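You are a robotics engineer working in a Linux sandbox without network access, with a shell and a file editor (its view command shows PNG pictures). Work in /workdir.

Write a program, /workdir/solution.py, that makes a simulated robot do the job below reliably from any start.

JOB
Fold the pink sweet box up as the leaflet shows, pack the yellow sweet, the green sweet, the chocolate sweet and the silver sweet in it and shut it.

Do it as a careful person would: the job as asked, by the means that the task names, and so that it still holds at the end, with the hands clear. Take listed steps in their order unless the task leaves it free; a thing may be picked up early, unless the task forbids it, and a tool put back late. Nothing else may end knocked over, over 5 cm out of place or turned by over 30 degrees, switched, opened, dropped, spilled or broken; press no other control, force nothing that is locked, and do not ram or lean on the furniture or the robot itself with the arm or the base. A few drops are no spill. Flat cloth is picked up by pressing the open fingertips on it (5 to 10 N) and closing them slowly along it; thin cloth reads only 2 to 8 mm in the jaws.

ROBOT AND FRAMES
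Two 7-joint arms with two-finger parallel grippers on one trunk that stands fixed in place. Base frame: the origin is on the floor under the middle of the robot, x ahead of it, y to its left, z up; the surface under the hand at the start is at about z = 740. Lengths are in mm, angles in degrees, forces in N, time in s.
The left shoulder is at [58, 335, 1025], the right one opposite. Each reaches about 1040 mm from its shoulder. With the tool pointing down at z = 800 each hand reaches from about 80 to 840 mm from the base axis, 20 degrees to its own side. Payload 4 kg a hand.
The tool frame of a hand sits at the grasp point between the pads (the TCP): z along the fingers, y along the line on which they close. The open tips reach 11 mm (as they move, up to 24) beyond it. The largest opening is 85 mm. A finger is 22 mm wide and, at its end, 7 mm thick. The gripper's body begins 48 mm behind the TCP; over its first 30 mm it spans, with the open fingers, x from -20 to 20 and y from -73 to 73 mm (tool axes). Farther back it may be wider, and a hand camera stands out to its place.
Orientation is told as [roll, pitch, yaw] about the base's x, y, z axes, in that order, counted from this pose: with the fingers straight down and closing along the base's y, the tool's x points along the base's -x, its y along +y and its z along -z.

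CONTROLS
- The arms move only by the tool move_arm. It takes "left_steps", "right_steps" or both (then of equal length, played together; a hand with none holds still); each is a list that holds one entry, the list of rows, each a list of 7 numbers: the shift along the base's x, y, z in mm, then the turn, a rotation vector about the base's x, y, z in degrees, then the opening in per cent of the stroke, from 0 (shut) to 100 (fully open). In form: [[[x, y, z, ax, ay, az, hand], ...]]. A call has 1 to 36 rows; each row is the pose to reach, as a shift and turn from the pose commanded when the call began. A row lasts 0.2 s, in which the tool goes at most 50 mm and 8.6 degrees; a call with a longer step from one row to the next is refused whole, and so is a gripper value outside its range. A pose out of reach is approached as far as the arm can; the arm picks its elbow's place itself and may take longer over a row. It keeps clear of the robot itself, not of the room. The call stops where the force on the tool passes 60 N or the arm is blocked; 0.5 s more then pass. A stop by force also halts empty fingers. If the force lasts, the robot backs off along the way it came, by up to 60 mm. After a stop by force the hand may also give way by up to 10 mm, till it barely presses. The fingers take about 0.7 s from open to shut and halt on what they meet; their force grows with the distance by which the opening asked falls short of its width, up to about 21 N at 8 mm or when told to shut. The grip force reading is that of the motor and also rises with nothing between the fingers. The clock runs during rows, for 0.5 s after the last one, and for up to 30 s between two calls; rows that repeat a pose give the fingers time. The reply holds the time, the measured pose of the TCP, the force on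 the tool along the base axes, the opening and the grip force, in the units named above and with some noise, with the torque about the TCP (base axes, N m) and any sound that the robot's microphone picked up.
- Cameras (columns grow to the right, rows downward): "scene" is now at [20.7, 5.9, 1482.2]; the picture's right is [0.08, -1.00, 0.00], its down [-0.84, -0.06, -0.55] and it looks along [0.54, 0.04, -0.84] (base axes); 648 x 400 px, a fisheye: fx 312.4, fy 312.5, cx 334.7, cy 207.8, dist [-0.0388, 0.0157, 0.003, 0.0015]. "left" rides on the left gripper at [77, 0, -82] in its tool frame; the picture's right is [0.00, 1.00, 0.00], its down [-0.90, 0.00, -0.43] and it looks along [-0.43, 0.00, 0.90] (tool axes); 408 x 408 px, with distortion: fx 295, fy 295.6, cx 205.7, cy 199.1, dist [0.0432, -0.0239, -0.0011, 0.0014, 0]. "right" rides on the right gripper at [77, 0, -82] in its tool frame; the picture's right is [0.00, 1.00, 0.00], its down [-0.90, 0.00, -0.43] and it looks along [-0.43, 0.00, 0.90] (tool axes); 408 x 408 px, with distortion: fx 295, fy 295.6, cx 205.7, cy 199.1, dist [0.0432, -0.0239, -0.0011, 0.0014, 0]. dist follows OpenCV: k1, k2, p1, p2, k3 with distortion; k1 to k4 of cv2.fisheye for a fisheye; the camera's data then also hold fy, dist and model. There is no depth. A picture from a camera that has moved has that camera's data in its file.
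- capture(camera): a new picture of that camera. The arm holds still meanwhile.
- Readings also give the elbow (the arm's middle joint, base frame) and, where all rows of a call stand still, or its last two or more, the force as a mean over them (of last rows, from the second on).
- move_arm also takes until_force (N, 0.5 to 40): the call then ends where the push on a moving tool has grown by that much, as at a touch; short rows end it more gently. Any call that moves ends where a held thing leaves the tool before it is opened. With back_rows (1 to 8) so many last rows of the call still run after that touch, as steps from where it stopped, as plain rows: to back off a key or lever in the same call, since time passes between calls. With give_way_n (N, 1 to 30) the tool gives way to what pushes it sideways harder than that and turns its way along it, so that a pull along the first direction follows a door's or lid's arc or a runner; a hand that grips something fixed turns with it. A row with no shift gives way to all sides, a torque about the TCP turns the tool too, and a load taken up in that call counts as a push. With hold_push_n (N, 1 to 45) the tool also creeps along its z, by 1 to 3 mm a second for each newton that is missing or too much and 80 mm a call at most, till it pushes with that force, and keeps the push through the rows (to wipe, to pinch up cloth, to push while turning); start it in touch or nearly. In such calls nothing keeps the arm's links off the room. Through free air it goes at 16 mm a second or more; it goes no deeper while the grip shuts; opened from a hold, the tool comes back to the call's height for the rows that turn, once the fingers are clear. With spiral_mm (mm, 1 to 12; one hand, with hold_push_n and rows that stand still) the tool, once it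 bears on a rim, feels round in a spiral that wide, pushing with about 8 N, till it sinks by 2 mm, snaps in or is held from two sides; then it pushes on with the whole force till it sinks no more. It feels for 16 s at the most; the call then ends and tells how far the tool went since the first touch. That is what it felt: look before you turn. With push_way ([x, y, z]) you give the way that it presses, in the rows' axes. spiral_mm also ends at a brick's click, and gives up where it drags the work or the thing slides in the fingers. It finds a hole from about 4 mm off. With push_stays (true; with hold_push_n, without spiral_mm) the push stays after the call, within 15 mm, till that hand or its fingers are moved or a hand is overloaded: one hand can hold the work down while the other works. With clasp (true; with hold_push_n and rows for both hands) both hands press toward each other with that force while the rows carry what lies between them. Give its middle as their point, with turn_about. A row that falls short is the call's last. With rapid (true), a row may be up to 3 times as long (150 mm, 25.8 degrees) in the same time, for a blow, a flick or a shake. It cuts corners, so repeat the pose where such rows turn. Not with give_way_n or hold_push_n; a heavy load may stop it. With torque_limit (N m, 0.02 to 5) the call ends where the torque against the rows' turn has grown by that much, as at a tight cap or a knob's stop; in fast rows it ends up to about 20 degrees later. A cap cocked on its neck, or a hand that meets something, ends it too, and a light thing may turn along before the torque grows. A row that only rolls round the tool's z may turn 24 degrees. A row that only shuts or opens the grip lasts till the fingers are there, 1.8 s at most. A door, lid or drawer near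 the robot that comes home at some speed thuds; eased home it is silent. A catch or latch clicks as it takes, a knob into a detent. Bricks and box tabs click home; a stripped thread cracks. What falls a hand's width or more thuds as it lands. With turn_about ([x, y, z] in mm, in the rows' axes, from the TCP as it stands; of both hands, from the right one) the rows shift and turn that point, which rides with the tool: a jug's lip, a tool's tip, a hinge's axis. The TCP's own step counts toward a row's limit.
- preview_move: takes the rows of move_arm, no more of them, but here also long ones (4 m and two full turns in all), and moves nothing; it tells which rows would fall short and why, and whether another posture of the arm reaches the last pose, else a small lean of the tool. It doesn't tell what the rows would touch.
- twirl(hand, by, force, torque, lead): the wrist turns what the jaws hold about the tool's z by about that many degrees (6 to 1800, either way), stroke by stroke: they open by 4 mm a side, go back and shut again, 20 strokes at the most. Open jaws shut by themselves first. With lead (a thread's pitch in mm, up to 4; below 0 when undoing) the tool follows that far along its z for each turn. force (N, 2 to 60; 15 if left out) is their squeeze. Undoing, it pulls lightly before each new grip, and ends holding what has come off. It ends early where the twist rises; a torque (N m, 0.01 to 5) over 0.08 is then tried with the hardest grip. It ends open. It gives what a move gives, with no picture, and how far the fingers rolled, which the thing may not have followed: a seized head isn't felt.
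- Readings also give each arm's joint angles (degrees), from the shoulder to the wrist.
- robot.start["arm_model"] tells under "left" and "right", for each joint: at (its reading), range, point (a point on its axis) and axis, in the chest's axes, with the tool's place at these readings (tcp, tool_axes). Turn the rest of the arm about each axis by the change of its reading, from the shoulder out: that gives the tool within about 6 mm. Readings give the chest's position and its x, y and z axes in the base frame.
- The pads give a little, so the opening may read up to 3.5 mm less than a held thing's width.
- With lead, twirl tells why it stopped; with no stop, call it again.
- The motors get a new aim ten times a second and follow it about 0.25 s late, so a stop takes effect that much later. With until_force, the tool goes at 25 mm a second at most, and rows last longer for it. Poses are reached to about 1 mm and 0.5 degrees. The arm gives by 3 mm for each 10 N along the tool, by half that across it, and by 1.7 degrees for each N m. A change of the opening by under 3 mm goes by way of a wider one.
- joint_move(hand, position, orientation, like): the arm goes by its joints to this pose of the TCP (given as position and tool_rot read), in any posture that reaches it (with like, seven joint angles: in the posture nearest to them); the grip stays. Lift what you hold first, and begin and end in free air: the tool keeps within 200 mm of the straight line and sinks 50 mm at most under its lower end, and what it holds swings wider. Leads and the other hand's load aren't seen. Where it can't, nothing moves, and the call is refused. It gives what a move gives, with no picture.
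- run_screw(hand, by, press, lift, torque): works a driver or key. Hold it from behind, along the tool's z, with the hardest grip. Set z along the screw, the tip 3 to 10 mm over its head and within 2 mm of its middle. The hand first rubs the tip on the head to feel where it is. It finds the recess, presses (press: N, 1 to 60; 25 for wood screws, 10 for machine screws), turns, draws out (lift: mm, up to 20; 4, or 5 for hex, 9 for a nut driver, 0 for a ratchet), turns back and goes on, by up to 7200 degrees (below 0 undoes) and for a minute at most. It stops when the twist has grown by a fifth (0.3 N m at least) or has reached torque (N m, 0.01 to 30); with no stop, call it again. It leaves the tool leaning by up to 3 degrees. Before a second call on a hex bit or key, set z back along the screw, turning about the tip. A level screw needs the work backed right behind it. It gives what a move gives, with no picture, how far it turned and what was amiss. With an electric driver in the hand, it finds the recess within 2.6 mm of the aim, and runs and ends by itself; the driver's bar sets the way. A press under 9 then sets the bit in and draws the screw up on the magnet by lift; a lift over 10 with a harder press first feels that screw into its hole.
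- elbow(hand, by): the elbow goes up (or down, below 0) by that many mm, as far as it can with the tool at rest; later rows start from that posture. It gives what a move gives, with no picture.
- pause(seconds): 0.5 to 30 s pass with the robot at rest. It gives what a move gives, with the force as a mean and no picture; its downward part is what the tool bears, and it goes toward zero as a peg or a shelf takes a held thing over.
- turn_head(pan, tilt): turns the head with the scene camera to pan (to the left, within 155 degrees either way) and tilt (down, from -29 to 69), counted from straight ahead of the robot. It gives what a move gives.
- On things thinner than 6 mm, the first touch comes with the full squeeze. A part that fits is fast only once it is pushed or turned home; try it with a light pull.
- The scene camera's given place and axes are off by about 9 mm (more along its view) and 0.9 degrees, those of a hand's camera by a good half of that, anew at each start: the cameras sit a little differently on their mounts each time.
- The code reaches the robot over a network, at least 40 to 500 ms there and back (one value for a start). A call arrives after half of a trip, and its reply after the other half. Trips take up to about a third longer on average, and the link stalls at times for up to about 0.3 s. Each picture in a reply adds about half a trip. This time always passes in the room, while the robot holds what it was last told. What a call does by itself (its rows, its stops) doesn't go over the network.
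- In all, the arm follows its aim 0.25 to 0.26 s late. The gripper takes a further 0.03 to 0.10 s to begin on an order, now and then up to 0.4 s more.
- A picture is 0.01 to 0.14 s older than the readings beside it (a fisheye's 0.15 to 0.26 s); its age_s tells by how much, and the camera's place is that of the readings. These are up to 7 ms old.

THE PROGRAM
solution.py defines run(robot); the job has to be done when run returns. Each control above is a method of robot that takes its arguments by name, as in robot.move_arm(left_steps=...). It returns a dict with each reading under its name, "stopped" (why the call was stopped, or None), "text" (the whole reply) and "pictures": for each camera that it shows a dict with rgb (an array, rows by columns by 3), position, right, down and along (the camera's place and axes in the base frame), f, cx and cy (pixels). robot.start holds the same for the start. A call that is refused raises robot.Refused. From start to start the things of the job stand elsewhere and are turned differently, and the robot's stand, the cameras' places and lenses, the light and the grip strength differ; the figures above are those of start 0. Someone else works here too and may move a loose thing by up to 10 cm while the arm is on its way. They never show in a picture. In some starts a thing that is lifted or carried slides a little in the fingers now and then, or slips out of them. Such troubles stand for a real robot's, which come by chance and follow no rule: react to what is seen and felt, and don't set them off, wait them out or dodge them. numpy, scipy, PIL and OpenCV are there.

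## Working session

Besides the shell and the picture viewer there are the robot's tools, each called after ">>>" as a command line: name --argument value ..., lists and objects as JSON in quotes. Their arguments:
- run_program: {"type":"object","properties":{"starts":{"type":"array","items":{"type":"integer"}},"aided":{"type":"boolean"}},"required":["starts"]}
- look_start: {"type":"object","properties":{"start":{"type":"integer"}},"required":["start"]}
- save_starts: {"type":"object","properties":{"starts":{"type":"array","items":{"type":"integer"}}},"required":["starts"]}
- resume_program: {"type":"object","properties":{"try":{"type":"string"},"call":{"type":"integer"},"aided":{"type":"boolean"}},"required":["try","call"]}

Start 0 reads:
time_s: 0.0
left_position: [460.3, 289.1, 1028.4]
left_tool_rot: [0.0, -0.1, 0.0]
left_wrist_force: [0.2, 0.1, -0.4]
left_moment: [0.01, 0.02, 0.06]
left_gripper_width: 85.3
left_gripper_force: 0.1
left_joint angles: [-18.1, 16.8, -31.5, 92.6, 9.1, 73.0, 165.1]
left_elbow: [172.4, 374.9, 1427.1]
right_position: [444.7, -118.0, 1061.4]
right_tool_rot: [0.0, 0.0, 0.0]
right_wrist_force: [0.0, 0.0, -0.4]
right_moment: [0.01, 0.0, 0.03]
right_gripper_width: 85.2
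right_gripper_force: 0.1
right_joint angles: [4.2, 21.8, -36.5, 81.1, 12.9, 81.3, 139.3]
right_elbow: [213.6, -325.8, 1416.2]
chest position: [0.1, -0.0, 1024.9]
chest axes: [[1.0, 0.0, 0.0], [0.0, 1.0, 0.0], [0.0, 0.0, 1.0]]
head pan, tilt: [4.4, 57.0]
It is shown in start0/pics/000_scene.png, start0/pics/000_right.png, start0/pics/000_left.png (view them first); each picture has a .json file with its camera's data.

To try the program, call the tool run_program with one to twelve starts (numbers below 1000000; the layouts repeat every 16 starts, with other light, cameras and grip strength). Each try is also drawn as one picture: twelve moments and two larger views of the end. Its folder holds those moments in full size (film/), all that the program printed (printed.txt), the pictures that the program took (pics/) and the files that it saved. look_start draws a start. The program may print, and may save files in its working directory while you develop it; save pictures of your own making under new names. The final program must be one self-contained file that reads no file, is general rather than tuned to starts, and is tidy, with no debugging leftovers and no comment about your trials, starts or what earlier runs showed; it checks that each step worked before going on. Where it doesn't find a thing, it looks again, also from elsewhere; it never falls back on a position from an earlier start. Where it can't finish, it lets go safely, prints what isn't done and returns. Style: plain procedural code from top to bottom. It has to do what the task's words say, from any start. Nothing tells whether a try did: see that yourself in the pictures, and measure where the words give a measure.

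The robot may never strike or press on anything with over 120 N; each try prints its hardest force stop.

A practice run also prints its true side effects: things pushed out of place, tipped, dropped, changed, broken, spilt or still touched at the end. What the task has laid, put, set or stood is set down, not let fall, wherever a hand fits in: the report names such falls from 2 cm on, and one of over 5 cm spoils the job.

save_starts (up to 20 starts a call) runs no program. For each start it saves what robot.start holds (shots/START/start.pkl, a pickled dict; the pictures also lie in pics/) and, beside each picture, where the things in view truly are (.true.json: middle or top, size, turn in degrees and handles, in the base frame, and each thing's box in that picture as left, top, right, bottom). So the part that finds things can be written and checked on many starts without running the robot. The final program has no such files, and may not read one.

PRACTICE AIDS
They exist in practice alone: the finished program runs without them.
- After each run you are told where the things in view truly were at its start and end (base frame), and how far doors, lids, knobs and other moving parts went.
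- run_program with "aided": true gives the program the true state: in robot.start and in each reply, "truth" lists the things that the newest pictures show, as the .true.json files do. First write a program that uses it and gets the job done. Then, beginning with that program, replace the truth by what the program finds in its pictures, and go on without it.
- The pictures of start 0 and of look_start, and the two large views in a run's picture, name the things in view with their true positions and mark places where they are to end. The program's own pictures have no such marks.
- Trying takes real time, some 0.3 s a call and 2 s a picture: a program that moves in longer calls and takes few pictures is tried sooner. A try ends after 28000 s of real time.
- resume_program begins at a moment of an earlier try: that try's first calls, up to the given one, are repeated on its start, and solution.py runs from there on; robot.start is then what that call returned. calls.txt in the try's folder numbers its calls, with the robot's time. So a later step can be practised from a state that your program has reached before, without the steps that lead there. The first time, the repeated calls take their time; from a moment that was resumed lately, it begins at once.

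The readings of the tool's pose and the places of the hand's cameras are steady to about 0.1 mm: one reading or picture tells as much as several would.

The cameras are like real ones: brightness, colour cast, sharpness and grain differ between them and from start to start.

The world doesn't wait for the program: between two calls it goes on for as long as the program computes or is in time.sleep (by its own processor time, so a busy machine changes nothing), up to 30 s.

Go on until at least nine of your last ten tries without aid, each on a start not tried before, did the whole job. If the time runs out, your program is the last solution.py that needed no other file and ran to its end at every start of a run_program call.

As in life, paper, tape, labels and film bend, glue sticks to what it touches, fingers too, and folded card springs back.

```bash
cd /workdir; ls -laR . | head -50; cat start0/pics/*.json; nproc; free -g; python3 -V
```

```text
.:
total 16
drwxr-xr-x  4 agent agent 4096 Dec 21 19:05 .
drwxr-xr-x 22 root  root  4096 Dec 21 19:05 ..
drwxr-xr-x  2 agent agent 4096 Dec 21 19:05 pics
drwxr-xr-x  3 agent agent 4096 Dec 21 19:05 start0

./pics:
total 8
drwxr-xr-x 2 agent agent 4096 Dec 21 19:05 .
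drwxr-xr-x 4 agent agent 4096 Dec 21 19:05 ..

./start0:
total 12
drwxr-xr-x 3 agent agent 4096 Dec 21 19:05 .
drwxr-xr-x 4 agent agent 4096 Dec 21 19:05 ..
drwxr-xr-x 2 agent agent 4096 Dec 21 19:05 pics

./start0/pics:
total 772
drwxr-xr-x 2 agent agent   4096 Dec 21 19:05 .
drwxr-xr-x 3 agent agent   4096 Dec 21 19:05 ..
-rw-r--r-- 1 agent agent    273 Jan  1  1970 000_left.json
-rw-r--r-- 1 agent agent 205021 Jan  1  1970 000_left.png
-rw-r--r-- 1 agent agent    271 Jan  1  1970 000_right.json
-rw-r--r-- 1 agent agent 212810 Jan  1  1970 000_right.png
-rw-r--r-- 1 agent agent    266 Jan  1  1970 000_scene.json
-rw-r--r-- 1 agent agent 346040 Jan  1  1970 000_scene.png
{"position": [383.3, 289.5, 1110.6], "right": [-0.0005, 1.0, -0.0014], "down": [0.9025, 0.0009, 0.4307], "along": [0.4307, -0.001, -0.9025], "f": 295.0, "cx": 205.7, "cy": 199.1, "fy": 295.6, "dist": [0.0432, -0.0239, -0.0011, 0.0014, 0], "model": "radial", "age_s": 0.029}{"position": [367.4, -118.0, 1142.5], "right": [-0.0002, 1.0, -0.0004], "down": [0.9029, 0.0003, 0.43], "along": [0.43, -0.0003, -0.9029], "f": 295.0, "cx": 205.7, "cy": 199.1, "fy": 295.6, "dist": [0.0432, -0.0239, -0.0011, 0.0014, 0], "model": "radial", "age_s": 0.034}{"position": [20.7, 5.9, 1482.2], "right": [0.0769, -0.997, 0.0], "down": [-0.8357, -0.0644, -0.5454], "along": [0.5437, 0.0419, -0.8382], "f": 312.4, "cx": 334.7, "cy": 207.8, "fy": 312.5, "dist": [-0.0388, 0.0157, 0.003, 0.0015], "model": "fisheye", "age_s": 0.23}2
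               total        used        free      shared  buff/cache   available
Mem:               3           0           3           0           0           3
Swap:              0           0           0
Python 3.13.15
```

View /workdir/start0/pics/000_scene.png

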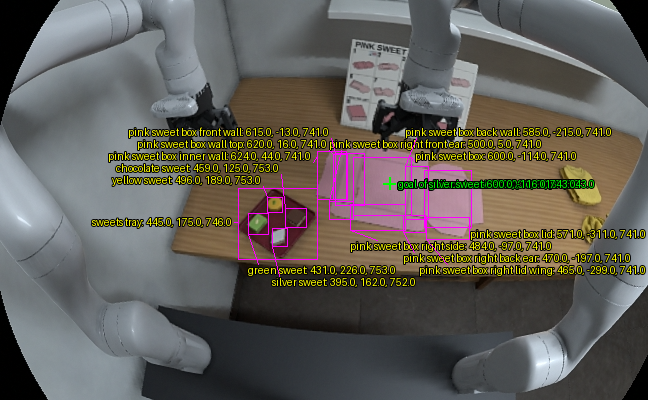

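View /workdir/start0/pics/000_right.png

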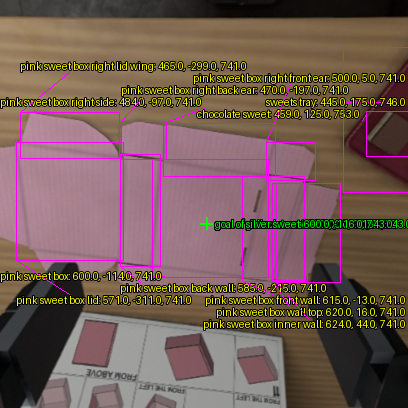

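View /workdir/start0/pics/000_left.png

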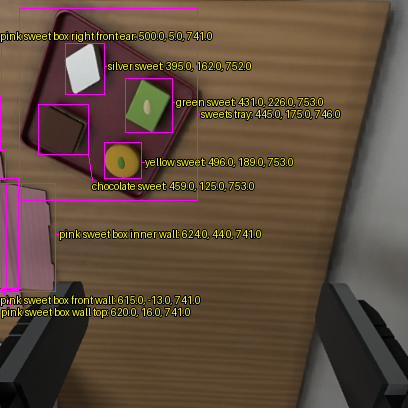

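>>> save_starts --starts '[0,1,2,3,4,5,6,7,8,9,10,11,12,13,14,15]'

```text
shots/0: start.pkl, pics/000_scene.true.json, pics/000_right.true.json, pics/000_left.true.json
shots/1: start.pkl, pics/000_scene.true.json, pics/000_right.true.json, pics/000_left.true.json
shots/2: start.pkl, pics/000_scene.true.json, pics/000_right.true.json, pics/000_left.true.json
shots/3: start.pkl, pics/000_scene.true.json, pics/000_right.true.json, pics/000_left.true.json
shots/4: start.pkl, pics/000_scene.true.json, pics/000_right.true.json, pics/000_left.true.json
shots/5: start.pkl, pics/000_scene.true.json, pics/000_right.true.json, pics/000_left.true.json
shots/6: start.pkl, pics/000_scene.true.json, pics/000_right.true.json, pics/000_left.true.json
shots/7: start.pkl, pics/000_scene.true.json, pics/000_right.true.json, pics/000_left.true.json
shots/8: start.pkl, pics/000_scene.true.json, pics/000_right.true.json, pics/000_left.true.json
shots/9: start.pkl, pics/000_scene.true.json, pics/000_right.true.json, pics/000_left.true.json
shots/10: start.pkl, pics/000_scene.true.json, pics/000_right.true.json, pics/000_left.true.json
shots/11: start.pkl, pics/000_scene.true.json, pics/000_right.true.json, pics/000_left.true.json
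shots/12: start.pkl, pics/000_scene.true.json, pics/000_right.true.json, pics/000_left.true.json
shots/13: start.pkl, pics/000_scene.true.json, pics/000_right.true.json, pics/000_left.true.json
shots/14: start.pkl, pics/000_scene.true.json, pics/000_right.true.json, pics/000_left.true.json
shots/15: start.pkl, pics/000_scene.true.json, pics/000_right.true.json, pics/000_left.true.json
```

```bash
cd /workdir; ls -R shots/0; cat shots/0/pics/000_scene.true.json; echo; python3 -c "
import pickle
d=pickle.load(open('shots/0/start.pkl','rb'))
for k,v in d.items():
    if k=='pictures':
        for c,p in v.items(): print(c,{a:(b if a!='rgb' else b.shape) for a,b in p.items()})
    else: print(k,repr(v))
"; pip list 2>/dev/null
```

```text
shots/0:
pics
start.pkl

shots/0/pics:
000_left.json
000_left.png
000_left.true.json
000_right.json
000_right.png
000_right.true.json
000_scene.json
000_scene.png
000_scene.true.json
{"time_s": 0.0, "things": [{"name": "pink sweet box", "centre": [600.0, -114.0, 741.0], "size": [183.0, 153.0, 3.0], "yaw": 172.0, "tilt": 0, "foot_top_z": [740.0, 743.0], "box": [353, 157, 411, 215]}, {"name": "yellow sweet", "centre": [496.0, 189.0, 753.0], "size": [42.0, 42.0, 18.0], "yaw": 150.0, "tilt": 0, "foot_top_z": [744.0, 762.0], "box": [267, 197, 282, 212]}, {"name": "pink sweet box inside", "top": [600.0, -116.0, 743.0], "size": [156.0, 116.0], "yaw": 172.0}, {"name": "green sweet", "centre": [431.0, 226.0, 753.0], "size": [46.0, 34.0, 18.0], "yaw": 150.0, "tilt": 0, "foot_top_z": [744.0, 762.0], "box": [248, 213, 268, 234]}, {"name": "chocolate sweet", "centre": [459.0, 125.0, 753.0], "size": [40.0, 40.0, 18.0], "yaw": 150.0, "tilt": 0, "foot_top_z": [744.0, 762.0], "box": [285, 208, 306, 227]}, {"name": "silver sweet", "centre": [395.0, 162.0,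 752.0], "size": [55.0, 37.0, 17.0], "yaw": 150.0, "tilt": 0, "foot_top_z": [744.0, 761.0], "box": [272, 228, 287, 246]}, {"name": "sweets tray", "centre": [445.0, 175.0, 746.0], "size": [160.0, 160.0, 12.0], "yaw": 150.0, "tilt": 0, "foot_top_z": [740.0, 752.0], "box": [238, 188, 317, 259]}, {"name": "pink sweet box right side", "centre": [484.0, -97.0, 741.0], "moves": "turns", "axis": [0.15, 0.99, 0.0], "pivot": [510.0, -101.0, 741.0], "now": 0.0, "shut_open": [90.0, 0.0], "box": [350, 204, 405, 230]}, {"name": "pink sweet box right back ear", "centre": [470.0, -197.0, 741.0], "handles": [[471.0, -220.0, 741.0]], "moves": "turns", "axis": [-0.99, 0.15, 0.0], "pivot": [473.0, -169.0, 741.0], "now": 0.0, "shut_open": [90.0, 0.0], "box": [403, 215, 425, 232]}, {"name": "pink sweet box right front ear", "centre": [500.0, 5.0, 741.0], "handles": [[507.0, 26.0, 741.0]], "moves": "turns", "axis": [0.99, -0.15, 0.0], "pivot": [495.0, -24.0, 741.0], "now": -0.0, "shut_open": [90.0, 0.0], "box": [329, 201, 353, 219]}, {"name": "pink sweet box back wall", "centre": [585.0, -215.0, 741.0], "moves": "turns", "axis": [-0.99, 0.15, 0.0], "pivot": [589.0, -190.0, 741.0], "now": -0.0, "shut_open": [90.0, 0.0], "box": [405, 166, 428, 219]}, {"name": "pink sweet box right lid wing", "centre": [465.0, -299.0, 741.0], "handles": [[448.0, -308.0, 741.0]], "moves": "turns", "axis": [0.15, 0.99, 0.0], "pivot": [485.0, -298.0, 741.0], "now": 0.0, "shut_open": [90.0, 0.0], "box": [426, 217, 469, 239]}, {"name": "pink sweet box front wall", "centre": [615.0, -13.0, 741.0], "moves": "turns", "axis": [0.99, -0.15, 0.0], "pivot": [612.0, -38.0, 741.0], "now": -0.0, "shut_open": [90.0, 0.0], "box": [335, 153, 364, 205]}, {"name": "pink sweet box wall top", "centre": [620.0, 16.0, 741.0], "moves": "turns",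 "axis": [0.99, -0.15, 0.0], "pivot": [619.0, 12.0, 741.0], "now": -0.0, "shut_open": [90.0, 0.0], "box": [333, 154, 347, 199]}, {"name": "pink sweet box lid", "centre": [571.0, -311.0, 741.0], "moves": "turns", "axis": [-0.99, 0.15, 0.0], "pivot": [582.0, -240.0, 741.0], "now": 0.0, "shut_open": [90.0, 0.0], "box": [424, 170, 471, 227]}, {"name": "pink sweet box inner wall", "centre": [624.0, 44.0, 741.0], "handles": [[626.0, 61.0, 741.0]], "moves": "turns", "axis": [0.99, -0.15, 0.0], "pivot": [620.0, 19.0, 741.0], "now": -0.0, "shut_open": [90.0, 0.0], "box": [317, 151, 346, 199]}]}
stopped None
text 'time_s: 0.0\nleft_position: [460.3, 289.1, 1028.4]\nleft_tool_rot: [0.0, -0.1, 0.0]\nleft_wrist_force: [0.2, 0.1, -0.4]\nleft_moment: [0.01, 0.02, 0.06]\nleft_gripper_width: 85.3\nleft_gripper_force: 0.1\nleft_joint angles: [-18.1, 16.8, -31.5, 92.6, 9.1, 73.0, 165.1]\nleft_elbow: [172.4, 374.9, 1427.1]\nright_position: [444.7, -118.0, 1061.4]\nright_tool_rot: [0.0, 0.0, 0.0]\nright_wrist_force: [0.0, 0.0, -0.4]\nright_moment: [0.01, 0.0, 0.03]\nright_gripper_width: 85.2\nright_gripper_force: 0.1\nright_joint angles: [4.2, 21.8, -36.5, 81.1, 12.9, 81.3, 139.3]\nright_elbow: [213.6, -325.8, 1416.2]\nchest position: [0.1, -0.0, 1024.9]\nchest axes: [[1.0, 0.0, 0.0], [0.0, 1.0, 0.0], [0.0, 0.0, 1.0]]\nhead pan, tilt: [4.4, 57.0]'
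time_s 0.0
left_position [460.3, 289.1, 1028.4]
left_tool_rot [0.0, -0.1, 0.0]
left_wrist_force [0.2, 0.1, -0.4]
left_moment [0.01, 0.02, 0.06]
left_gripper_width 85.3
left_gripper_force 0.1
left_joint angles [-18.1, 16.8, -31.5, 92.6, 9.1, 73.0, 165.1]
left_elbow [172.4, 374.9, 1427.1]
right_position [444.7, -118.0, 1061.4]
right_tool_rot [0.0, 0.0, 0.0]
right_wrist_force [0.0, 0.0, -0.4]
right_moment [0.01, 0.0, 0.03]
right_gripper_width 85.2
right_gripper_force 0.1
right_joint angles [4.2, 21.8, -36.5, 81.1, 12.9, 81.3, 139.3]
right_elbow [213.6, -325.8, 1416.2]
chest position [0.1, -0.0, 1024.9]
chest axes [[1.0, 0.0, 0.0], [0.0, 1.0, 0.0], [0.0, 0.0, 1.0]]
head pan, tilt [4.4, 57.0]
scene {'position': array([  20.7,    5.9, 1482.2]), 'right': array([ 0.0769, -0.997 ,  0.    ]), 'down': array([-0.8357, -0.0644, -0.5454]), 'along': array([ 0.5437,  0.0419, -0.8382]), 'f': 312.4, 'cx': 334.7, 'cy': 207.8, 'fy': 312.5, 'dist': array([-0.0388,  0.0157,  0.003 ,  0.0015]), 'model': 'fisheye', 'age_s': 0.23, 'rgb': (400, 648, 3)}
right {'position': array([ 367.4, -118. , 1142.5]), 'right': array([-2.e-04,  1.e+00, -4.e-04]), 'down': array([9.029e-01, 3.000e-04, 4.300e-01]), 'along': array([ 4.300e-01, -3.000e-04, -9.029e-01]), 'f': 295.0, 'cx': 205.7, 'cy': 199.1, 'fy': 295.6, 'dist': array([ 0.0432, -0.0239, -0.0011,  0.0014,  0.    ]), 'model': 'radial', 'age_s': 0.034, 'rgb': (408, 408, 3)}
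left {'position': array([ 383.3,  289.5, 1110.6]), 'right': array([-5.0e-04,  1.0e+00, -1.4e-03]), 'down': array([9.025e-01, 9.000e-04, 4.307e-01]), 'along': array([ 0.4307, -0.001 , -0.9025]), 'f': 295.0, 'cx': 205.7, 'cy': 199.1, 'fy': 295.6, 'dist': array([ 0.0432, -0.0239, -0.0011,  0.0014,  0.    ]), 'model': 'radial', 'age_s': 0.029, 'rgb': (408, 408, 3)}
arm_model {'left': {'at': [-18.14, 16.83, -31.48, 92.64, 9.08, 73.04, 165.09], 'range': [[-175.0, 175.0], [-126.0, 126.0], [-175.0, 175.0], [2.0, 145.0], [-175.0, 175.0], [-117.0, 117.0], [-175.0, 175.0]], 'point': [[60.0, 330.0, -128.4], [58.3, 335.1, 0.0], [114.2, 360.1, 201.4], [170.8, 372.9, 403.7], [362.2, 315.5, 344.1], [460.1, 289.3, 313.3], [460.2, 289.0, 145.8]], 'axis': [[0.0, 0.0, -1.0], [-0.3113, 0.9503, 0.0], [0.2752, 0.0901, 0.9572], [0.2095, 0.966, -0.1512], [0.9246, -0.2461, -0.2907], [0.2571, 0.9664, -0.0003], [0.0009, -0.0005, -1.0]], 'slides': [False, False, False, False, False, False, False], 'tcp': [460.3, 288.9, 3.8], 'tool_axes': [[-1.0, -0.0003, -0.0009], [-0.0003, 1.0, -0.0005], [0.0009, -0.0005, -1.0]]}, 'right': {'at': [4.16, 21.8, -36.53, 81.07, 12.92, 81.33, 139.33], 'range': [[-175.0, 175.0], [-126.0, 126.0], [-175.0, 175.0], [2.0, 145.0], [-175.0, 175.0], [-117.0, 117.0], [-175.0, 175.0]], 'point': [[60.0, -330.0, -128.4], [60.4, -335.4, 0.0], [138.8, -336.1, 195.3], [212.8, -325.5, 392.1], [365.2, -186.4, 362.1], [444.6, -118.1, 346.1], [444.5, -117.9, 178.7]], 'axis': [[0.0, 0.0, 1.0], [-0.0725, 0.9974, 0.0], [-0.3704, -0.0269, -0.9285], [-0.6095, 0.7613, 0.2211], [-0.7499, -0.6441, 0.1507], [-0.6516, 0.7586, 0.0001], [0.0, -0.0001, 1.0]], 'slides': [False, False, False, False, False, False, False], 'tcp': [444.5, -117.9, 36.6], 'tool_axes': [[-1.0, 0.0001, 0.0], [0.0001, 1.0, 0.0001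], [0.0, 0.0001, -1.0]]}}
```

```bash
cd /workdir; mkdir -p tmp; cat > tmp/mont.py <<'E'
import pickle, json, numpy as np, cv2
ims=[]
for s in range(16):
    d=pickle.load(open(f'shots/{s}/start.pkl','rb'))
    im=d['pictures']['scene']['rgb'][:,:,::-1].copy()
    cv2.putText(im,str(s),(10,30),0,1,(0,255,255),2)
    ims.append(im)
    th={}
    for c in ['scene','left','right']:
        for t in json.load(open(f'shots/{s}/pics/000_{c}.true.json'))['things']: th[t['name']]=t
    print(s,d['left_position'],d['right_position'],d['head pan, tilt'], d['chest position'],d['pictures']['scene']['position'])
    for n,t in th.items():
        if 'size' in t: print('    ',n,t.get('centre',t.get('top')),t['size'],t['yaw'],t.get('foot_top_z'))
for k in range(2):
    cv2.imwrite(f'tmp/m{k}.png',np.vstack([np.hstack(ims[k*8+i*2:k*8+i*2+2]) for i in range(4)]))
E
python3 tmp/mont.py
```

```text
0 [460.3, 289.1, 1028.4] [444.7, -118.0, 1061.4] [4.4, 57.0] [0.1, -0.0, 1024.9] [  20.7    5.9 1482.2]
     pink sweet box [600.0, -114.0, 741.0] [183.0, 153.0, 3.0] 172.0 [740.0, 743.0]
     yellow sweet [496.0, 189.0, 753.0] [42.0, 42.0, 18.0] 150.0 [744.0, 762.0]
     pink sweet box inside [600.0, -116.0, 743.0] [156.0, 116.0] 172.0 None
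     green sweet [431.0, 226.0, 753.0] [46.0, 34.0, 18.0] 150.0 [744.0, 762.0]
     chocolate sweet [459.0, 125.0, 753.0] [40.0, 40.0, 18.0] 150.0 [744.0, 762.0]
     silver sweet [395.0, 162.0, 752.0] [55.0, 37.0, 17.0] 150.0 [744.0, 761.0]
     sweets tray [445.0, 175.0, 746.0] [160.0, 160.0, 12.0] 150.0 [740.0, 752.0]
1 [429.0, 333.7, 1071.6] [514.2, -175.9, 1026.2] [31.0, 52.4] [0.1, -0.0, 1024.8] [  14.8   42.4 1488.7]
     pink sweet box [585.0, -123.0, 741.0] [183.0, 153.0, 3.0] -170.0 [740.0, 743.0]
     yellow sweet [586.0, 249.0, 753.0] [42.0, 42.0, 18.0] 132.0 [744.0, 762.0]
     pink sweet box inside [586.0, -125.0, 743.0] [156.0, 116.0] -170.0 None
     green sweet [536.0, 304.0, 753.0] [46.0, 34.0, 18.0] 132.0 [744.0, 762.0]
     chocolate sweet [531.0, 199.0, 753.0] [40.0, 40.0, 18.0] 132.0 [744.0, 762.0]
     silver sweet [481.0, 254.0, 752.0] [55.0, 37.0, 17.0] 132.0 [744.0, 761.0]
2 [495.3, 316.9, 990.2] [526.0, -135.6, 995.7] [-24.0, 68.8] [0.1, 0.0, 1024.9] [-7.0000e-01 -2.4600e+01  1.4681e+03]
     pink sweet box [414.0, -88.0, 741.0] [183.0, 153.0, 3.0] 173.0 [740.0, 743.0]
     yellow sweet [387.0, 239.0, 753.0] [42.0, 42.0, 18.0] -99.0 [744.0, 762.0]
     pink sweet box inside [414.0, -90.0, 743.0] [156.0, 116.0] 173.0 None
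     green sweet [375.0, 166.0, 753.0] [46.0, 34.0, 18.0] -99.0 [744.0, 762.0]
     chocolate sweet [460.0, 227.0, 753.0] [40.0, 40.0, 18.0] -99.0 [744.0, 762.0]
     silver sweet [448.0, 154.0, 752.0] [55.0, 37.0, 17.0] -99.0 [744.0, 761.0]
     sweets tray [417.0, 197.0, 746.0] [160.0, 160.0, 12.0] -99.0 [740.0, 752.0]
     sweet box leaflet [805.0, -139.0, 873.0] [420.0, 193.0, 265.0] -83.0 [740.0, 1005.0]
3 [517.1, 167.1, 1035.2] [495.5, -223.4, 1063.1] [-11.0, 55.9] [-0.0, -0.0, 1024.7] [  20.8  -15.  1483.7]
     pink sweet box [504.0, -205.0, 741.0] [183.0, 153.0, 3.0] 177.0 [740.0, 743.0]
     yellow sweet [373.0, 139.0, 753.0] [42.0, 42.0, 18.0] -19.0 [744.0, 762.0]
     pink sweet box inside [504.0, -207.0, 743.0] [156.0, 116.0] 177.0 None
     green sweet [443.0, 115.0, 753.0] [46.0, 34.0, 18.0] -19.0 [744.0, 762.0]
     chocolate sweet [397.0, 209.0, 753.0] [40.0, 40.0, 18.0] -19.0 [744.0, 762.0]
     silver sweet [467.0, 185.0, 752.0] [55.0, 37.0, 17.0] -19.0 [744.0, 761.0]
     sweets tray [420.0, 162.0, 746.0] [160.0, 160.0, 12.0] -19.0 [740.0, 752.0]
4 [525.0, 260.8, 976.8] [525.0, -139.7, 1020.4] [-25.1, 42.3] [-0.1, -0.0, 1025.1] [  28.2  -39.4 1504.1]
     pink sweet box [434.0, -175.0, 741.0] [183.0, 153.0, 3.0] -171.0 [740.0, 743.0]
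     yellow sweet [447.0, 248.0, 753.0] [42.0, 42.0, 18.0] 160.0 [744.0, 762.0]
     pink sweet box inside [434.0, -177.0, 743.0] [156.0, 116.0] -171.0 None
     green sweet [378.0, 273.0, 753.0] [46.0, 34.0, 18.0] 160.0 [744.0, 762.0]
     chocolate sweet [422.0, 178.0, 753.0] [40.0, 40.0, 18.0] 160.0 [744.0, 762.0]
     silver sweet [352.0, 204.0, 752.0] [55.0, 37.0, 17.0] 160.0 [744.0, 761.0]
     sweets tray [400.0, 226.0, 746.0] [160.0, 160.0, 12.0] 160.0 [740.0, 752.0]
     sweet box leaflet [738.0, -190.0, 873.0] [420.0, 193.0, 265.0] -86.0 [740.0, 1005.0]
5 [497.0, 382.4, 1011.8] [451.8, -85.7, 1053.3] [-16.9, 60.3] [-0.1, -0.1, 1024.8] [  13.5  -21.1 1477.8]
     pink sweet box [442.0, -205.0, 741.0] [183.0, 153.0, 3.0] 158.0 [740.0, 743.0]
     yellow sweet [398.0, 160.0, 753.0] [42.0, 42.0, 18.0] 84.0 [744.0, 762.0]
     pink sweet box inside [442.0, -207.0, 743.0] [156.0, 116.0] 158.0 None
     green sweet [406.0, 233.0, 753.0] [46.0, 34.0, 18.0] 84.0 [744.0, 762.0]
     chocolate sweet [324.0, 168.0, 753.0] [40.0, 40.0, 18.0] 84.0 [744.0, 762.0]
     silver sweet [332.0, 241.0, 752.0] [55.0, 37.0, 17.0] 84.0 [744.0, 761.0]
     sweets tray [365.0, 200.0, 746.0] [160.0, 160.0, 12.0] 84.0 [740.0, 752.0]
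6 [496.0, 422.5, 1052.9] [456.8, -52.0, 983.5] [26.9, 44.9] [0.1, 0.1, 1024.9] [  24.7   40.9 1500. ]
     pink sweet box [507.0, -193.0, 741.0] [183.0, 153.0, 3.0] -179.0 [740.0, 743.0]
     yellow sweet [381.0, 327.0, 753.0] [42.0, 42.0, 18.0] -46.0 [744.0, 762.0]
     pink sweet box inside [507.0, -194.0, 743.0] [156.0, 116.0] -179.0 None
     green sweet [433.0, 274.0, 753.0] [46.0, 34.0, 18.0] -46.0 [744.0, 762.0]
     chocolate sweet [434.0, 379.0, 753.0] [40.0, 40.0, 18.0] -46.0 [744.0, 762.0]
     silver sweet [486.0, 326.0, 752.0] [55.0, 37.0, 17.0] -46.0 [744.0, 761.0]
     sweets tray [433.0, 326.0, 746.0] [160.0, 160.0, 12.0] -46.0 [740.0, 752.0]
7 [476.4, 330.3, 1045.7] [449.5, -97.0, 1053.7] [-12.2, 50.6] [0.0, 0.1, 1024.9] [  26.7  -17.9 1491.3]
     pink sweet box [405.0, -164.0, 741.0] [183.0, 153.0, 3.0] -171.0 [740.0, 743.0]
     yellow sweet [500.0, 163.0, 753.0] [42.0, 42.0, 18.0] 57.0 [744.0, 762.0]
     pink sweet box inside [405.0, -166.0, 743.0] [156.0, 116.0] -171.0 None
     green sweet [540.0, 225.0, 753.0] [46.0, 34.0, 18.0] 57.0 [744.0, 762.0]
     chocolate sweet [438.0, 204.0, 753.0] [40.0, 40.0, 18.0] 57.0 [744.0, 762.0]
     silver sweet [478.0, 266.0, 752.0] [55.0, 37.0, 17.0] 57.0 [744.0, 761.0]
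     sweets tray [489.0, 214.0, 746.0] [160.0, 160.0, 12.0] 57.0 [740.0, 752.0]
     sweet box leaflet [676.0, -214.0, 873.0] [420.0, 193.0, 265.0] -85.0 [740.0, 1005.0]
8 [431.0, 445.6, 1079.6] [375.7, 18.8, 1066.9] [9.1, 60.6] [0.1, -0.2, 1024.7] [  15.4   11.5 1477.6]
     pink sweet box [397.0, 12.0, 741.0] [183.0, 153.0, 3.0] -163.0 [740.0, 743.0]
     yellow sweet [576.0, 314.0, 753.0] [42.0, 42.0, 18.0] 146.0 [744.0, 762.0]
     pink sweet box inside [398.0, 10.0, 743.0] [156.0, 116.0] -163.0 None
     green sweet [514.0, 355.0, 753.0] [46.0, 34.0, 18.0] 146.0 [744.0, 762.0]
     chocolate sweet [535.0, 253.0, 753.0] [40.0, 40.0, 18.0] 146.0 [744.0, 762.0]
     silver sweet [473.0, 294.0, 752.0] [55.0, 37.0, 17.0] 146.0 [744.0, 761.0]
9 [488.1, 238.6, 1010.6] [521.2, -272.2, 1004.0] [-40.6, 68.8] [0.1, -0.2, 1024.7] [ -10.   -39.3 1468. ]
     pink sweet box [350.0, -192.0, 741.0] [183.0, 153.0, 3.0] -174.0 [740.0, 743.0]
     yellow sweet [457.0, 71.0, 753.0] [42.0, 42.0, 18.0] 27.0 [744.0, 762.0]
     pink sweet box inside [350.0, -194.0, 743.0] [156.0, 116.0] -174.0 None
     green sweet [523.0, 105.0, 753.0] [46.0, 34.0, 18.0] 27.0 [744.0, 762.0]
     chocolate sweet [423.0, 137.0, 753.0] [40.0, 40.0, 18.0] 27.0 [744.0, 762.0]
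     silver sweet [489.0, 171.0, 752.0] [55.0, 37.0, 17.0] 27.0 [744.0, 761.0]
     sweet box leaflet [740.0, -198.0, 873.0] [420.0, 193.0, 265.0] -83.0 [740.0, 1005.0]
     sweets tray [473.0, 121.0, 746.0] [160.0, 160.0, 12.0] 27.0 [740.0, 752.0]
10 [555.4, 507.6, 976.5] [376.2, 6.8, 1046.8] [13.8, 58.8] [-0.1, -0.1, 1024.7] [  16.5   17.8 1479.8]
     pink sweet box [476.0, -85.0, 741.0] [183.0, 153.0, 3.0] 169.0 [740.0, 743.0]
     yellow sweet [444.0, 365.0, 753.0] [42.0, 42.0, 18.0] -71.0 [744.0, 762.0]
     pink sweet box inside [476.0, -86.0, 743.0] [156.0, 116.0] 169.0 None
     green sweet [468.0, 295.0, 753.0] [46.0, 34.0, 18.0] -71.0 [744.0, 762.0]
     chocolate sweet [514.0, 389.0, 753.0] [40.0, 40.0, 18.0] -71.0 [744.0, 762.0]
     silver sweet [538.0, 319.0, 752.0] [55.0, 37.0, 17.0] -71.0 [744.0, 761.0]
     sweets tray [491.0, 342.0, 746.0] [160.0, 160.0, 12.0] -71.0 [740.0, 752.0]
11 [476.5, 361.6, 1061.2] [443.9, -121.0, 1065.6] [-3.6, 61.9] [-0.1, -0.3, 1024.7] [  14.4   -4.4 1476. ]
     pink sweet box [444.0, -150.0, 741.0] [183.0, 153.0, 3.0] 167.0 [740.0, 743.0]
     yellow sweet [307.0, 188.0, 753.0] [42.0, 42.0, 18.0] 15.0 [744.0, 762.0]
     pink sweet box inside [443.0, -151.0, 743.0] [156.0, 116.0] 167.0 None
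     green sweet [379.0, 207.0, 753.0] [46.0, 34.0, 18.0] 15.0 [744.0, 762.0]
     chocolate sweet [288.0, 259.0, 753.0] [40.0, 40.0, 18.0] 15.0 [744.0, 762.0]
     silver sweet [359.0, 279.0, 752.0] [55.0, 37.0, 17.0] 15.0 [744.0, 761.0]
12 [496.7, 220.4, 986.7] [500.5, -212.4, 993.9] [9.5, 36.5] [-0.1, 0.1, 1024.8] [  40.2   16.2 1513.7]
     pink sweet box [471.0, -122.0, 741.0] [183.0, 153.0, 3.0] -177.0 [740.0, 743.0]
     yellow sweet [637.0, 182.0, 753.0] [42.0, 42.0, 18.0] 153.0 [744.0, 762.0]
     pink sweet box inside [471.0, -124.0, 743.0] [156.0, 116.0] -177.0 None
     green sweet [570.0, 215.0, 753.0] [46.0, 34.0, 18.0] 153.0 [744.0, 762.0]
     chocolate sweet [603.0, 116.0, 753.0] [40.0, 40.0, 18.0] 153.0 [744.0, 762.0]
     silver sweet [537.0, 149.0, 752.0] [55.0, 37.0, 17.0] 153.0 [744.0, 761.0]
     sweets tray [587.0, 165.0, 746.0] [160.0, 160.0, 12.0] 153.0 [740.0, 752.0]
13 [508.1, 367.9, 999.2] [531.0, -115.8, 1010.3] [-24.5, 44.2] [-0.1, -0.1, 1024.6] [  26.9  -37.8 1501.1]
     pink sweet box [472.0, -126.0, 741.0] [183.0, 153.0, 3.0] -178.0 [740.0, 743.0]
     yellow sweet [540.0, 282.0, 753.0] [42.0, 42.0, 18.0] -133.0 [744.0, 762.0]
     pink sweet box inside [472.0, -127.0, 743.0] [156.0, 116.0] -178.0 None
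     green sweet [490.0, 228.0, 753.0] [46.0, 34.0, 18.0] -133.0 [744.0, 762.0]
     chocolate sweet [594.0, 232.0, 753.0] [40.0, 40.0, 18.0] -133.0 [744.0, 762.0]
     silver sweet [544.0, 178.0, 752.0] [55.0, 37.0, 17.0] -133.0 [744.0, 761.0]
     sweets tray [542.0, 230.0, 746.0] [160.0, 160.0, 12.0] -133.0 [740.0, 752.0]
     sweet box leaflet [797.0, -125.0, 873.0] [420.0, 193.0, 265.0] -102.0 [740.0, 1005.0]
14 [514.7, 334.2, 1014.4] [526.9, -131.8, 991.1] [15.1, 59.2] [-0.1, 0.0, 1025.0] [  15.6   19.4 1479.3]
     pink sweet box [447.0, -134.0, 741.0] [183.0, 153.0, 3.0] 142.0 [740.0, 743.0]
     yellow sweet [468.0, 250.0, 753.0] [42.0, 42.0, 18.0] 100.0 [744.0, 762.0]
     pink sweet box inside [446.0, -136.0, 743.0] [156.0, 116.0] 142.0 None
     green sweet [455.0, 323.0, 753.0] [46.0, 34.0, 18.0] 100.0 [744.0, 762.0]
     chocolate sweet [395.0, 237.0, 753.0] [40.0, 40.0, 18.0] 100.0 [744.0, 762.0]
     silver sweet [382.0, 310.0, 752.0] [55.0, 37.0, 17.0] 100.0 [744.0, 761.0]
     sweets tray [425.0, 280.0, 746.0] [160.0, 160.0, 12.0] 100.0 [740.0, 752.0]
     sweet box leaflet [782.0, -148.0, 873.0] [420.0, 193.0, 265.0] -77.0 [740.0, 1005.0]
15 [506.2, 197.1, 1033.1] [508.3, -192.3, 1049.3] [6.5, 64.1] [-0.0, 0.0, 1024.8] [  10.9    7.7 1473.2]
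     pink sweet box [340.0, -208.0, 741.0] [183.0, 153.0, 3.0] -168.0 [740.0, 743.0]
     yellow sweet [443.0, 250.0, 753.0] [42.0, 42.0, 18.0] -108.0 [744.0, 762.0]
     pink sweet box inside [341.0, -210.0, 743.0] [156.0, 116.0] -168.0 None
     green sweet [419.0, 180.0, 753.0] [46.0, 34.0, 18.0] -108.0 [744.0, 762.0]
     chocolate sweet [513.0, 227.0, 753.0] [40.0, 40.0, 18.0] -108.0 [744.0, 762.0]
     silver sweet [490.0, 156.0, 752.0] [55.0, 37.0, 17.0] -108.0 [744.0, 761.0]
     sweet box leaflet [692.0, -201.0, 873.0] [420.0, 193.0, 265.0] -74.0 [740.0, 1005.0]
     sweets tray [466.0, 203.0, 746.0] [160.0, 160.0, 12.0] -108.0 [740.0, 752.0]
```

View /workdir/tmp/m0.png

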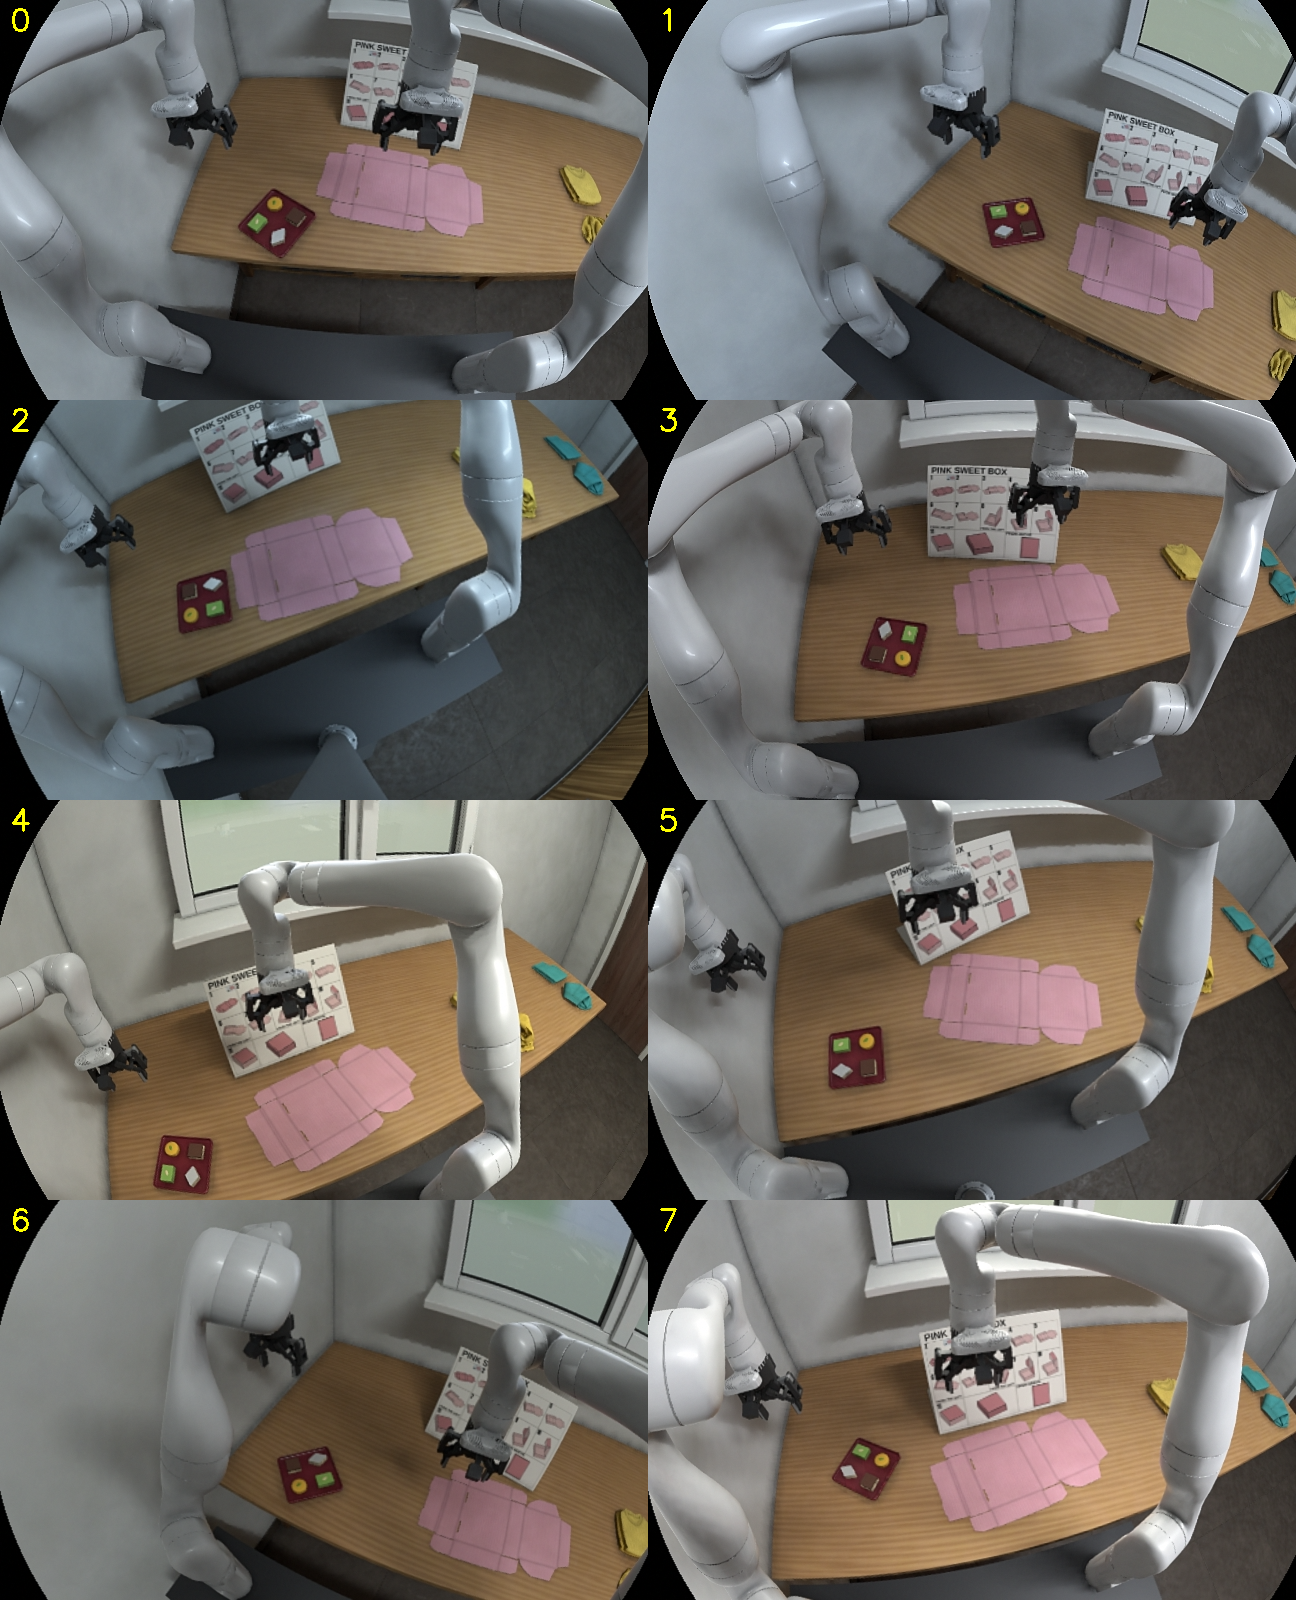

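View /workdir/tmp/m1.png

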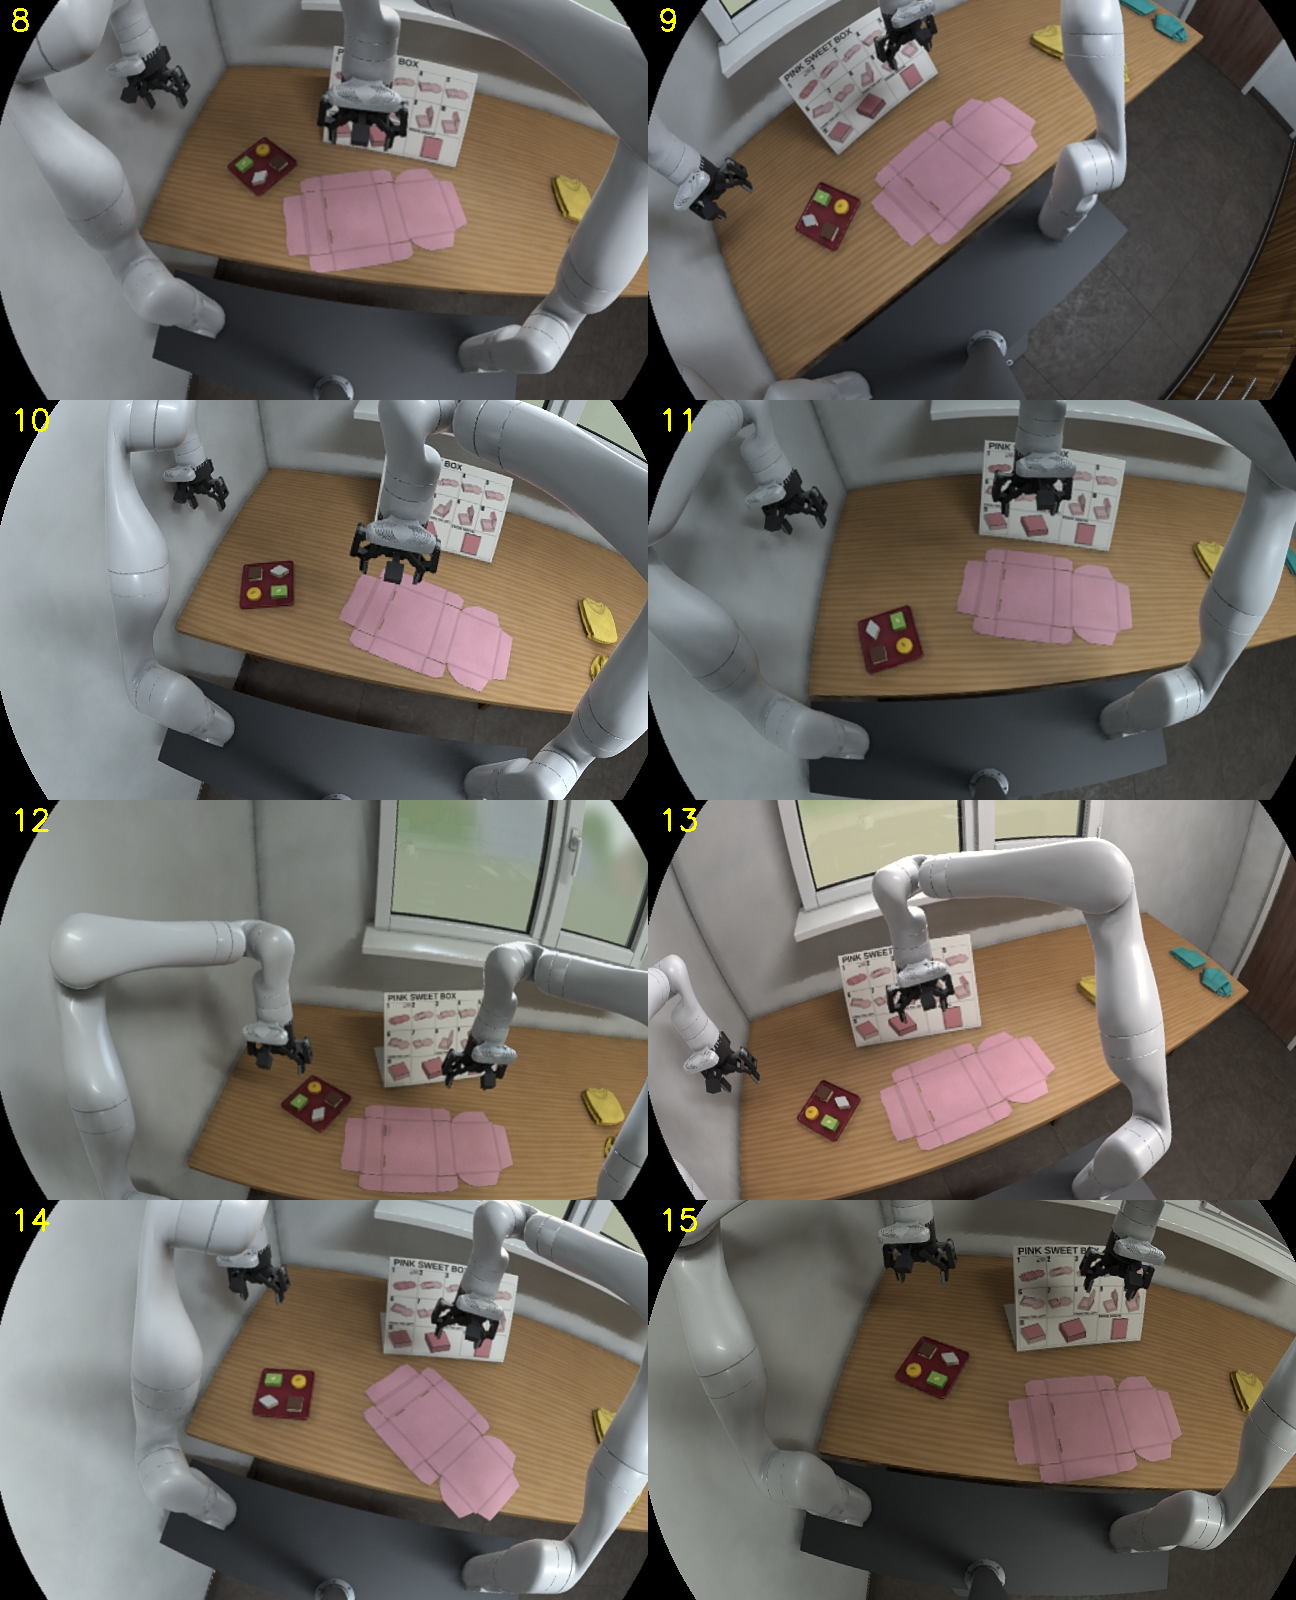

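```bash
cd /workdir
cat > solution.py <<'E'
import numpy as np
from scipy.spatial.transform import Rotation as Rot, Slerp
R0=np.diag([-1.,1,-1])
def rpy(r,p,y): return Rot.from_euler('xyz',[r,p,y],degrees=True).as_matrix()@R0
def run(robot):
    st=robot.start
    cur={h:(np.array(st[h+'_position']),rpy(*st[h+'_tool_rot'])) for h in('left','right')}
    def go(h,p,R,g=100):
        p0,Ra=cur[h]; p=np.array(p,float)
        rv=Rot.from_matrix(R@Ra.T).as_rotvec(degrees=True)
        n=int(max(1,np.ceil(np.linalg.norm(p-p0)/45),np.ceil(np.linalg.norm(rv)/8)))
        rows=[list((p-p0)*k/n)+list(rv*k/n)+[g] for k in range(1,n+1)]
        r=robot.move_arm(**{h+'_steps':[rows]})
        cur[h]=(p,R)
        print(r['text']); print(list(r.keys()), list(r['pictures']))
        return r
    def look(h,campos,target):
        a=np.array(target,float)-campos; a/=np.linalg.norm(a)
        right=np.cross([0,0,1],a); right/=np.linalg.norm(right)
        down=np.cross(a,right)
        C=np.array([right,down,a]).T
        Ct=np.array([[0,1,0],[-0.9029,0,-0.43],[-0.43,0,0.9029]]).T
        R=Rot.from_matrix(C@Ct.T).as_matrix()
        p=np.array(campos)-R@np.array([77,0,-82])
        go(h,p,R)
        return robot.capture(camera=h)
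    print([m for m in dir(robot) if not m.startswith('__')])
    r=look('right',np.array([370,-230,1020.]),[640,-214,870])
    print(r['text'])
    for y in (-90,-214,-340):
        look('right',np.array([470,y-10,1010.]),[660,y,900])
        look('right',np.array([440,y-10,950.]),[620,y,830])
    for y in (-20,-160,-300,-400):
        go('right',[430,y,930],rpy(0,20,0)); robot.capture(camera='right')
E
```

```text
(no output)
```

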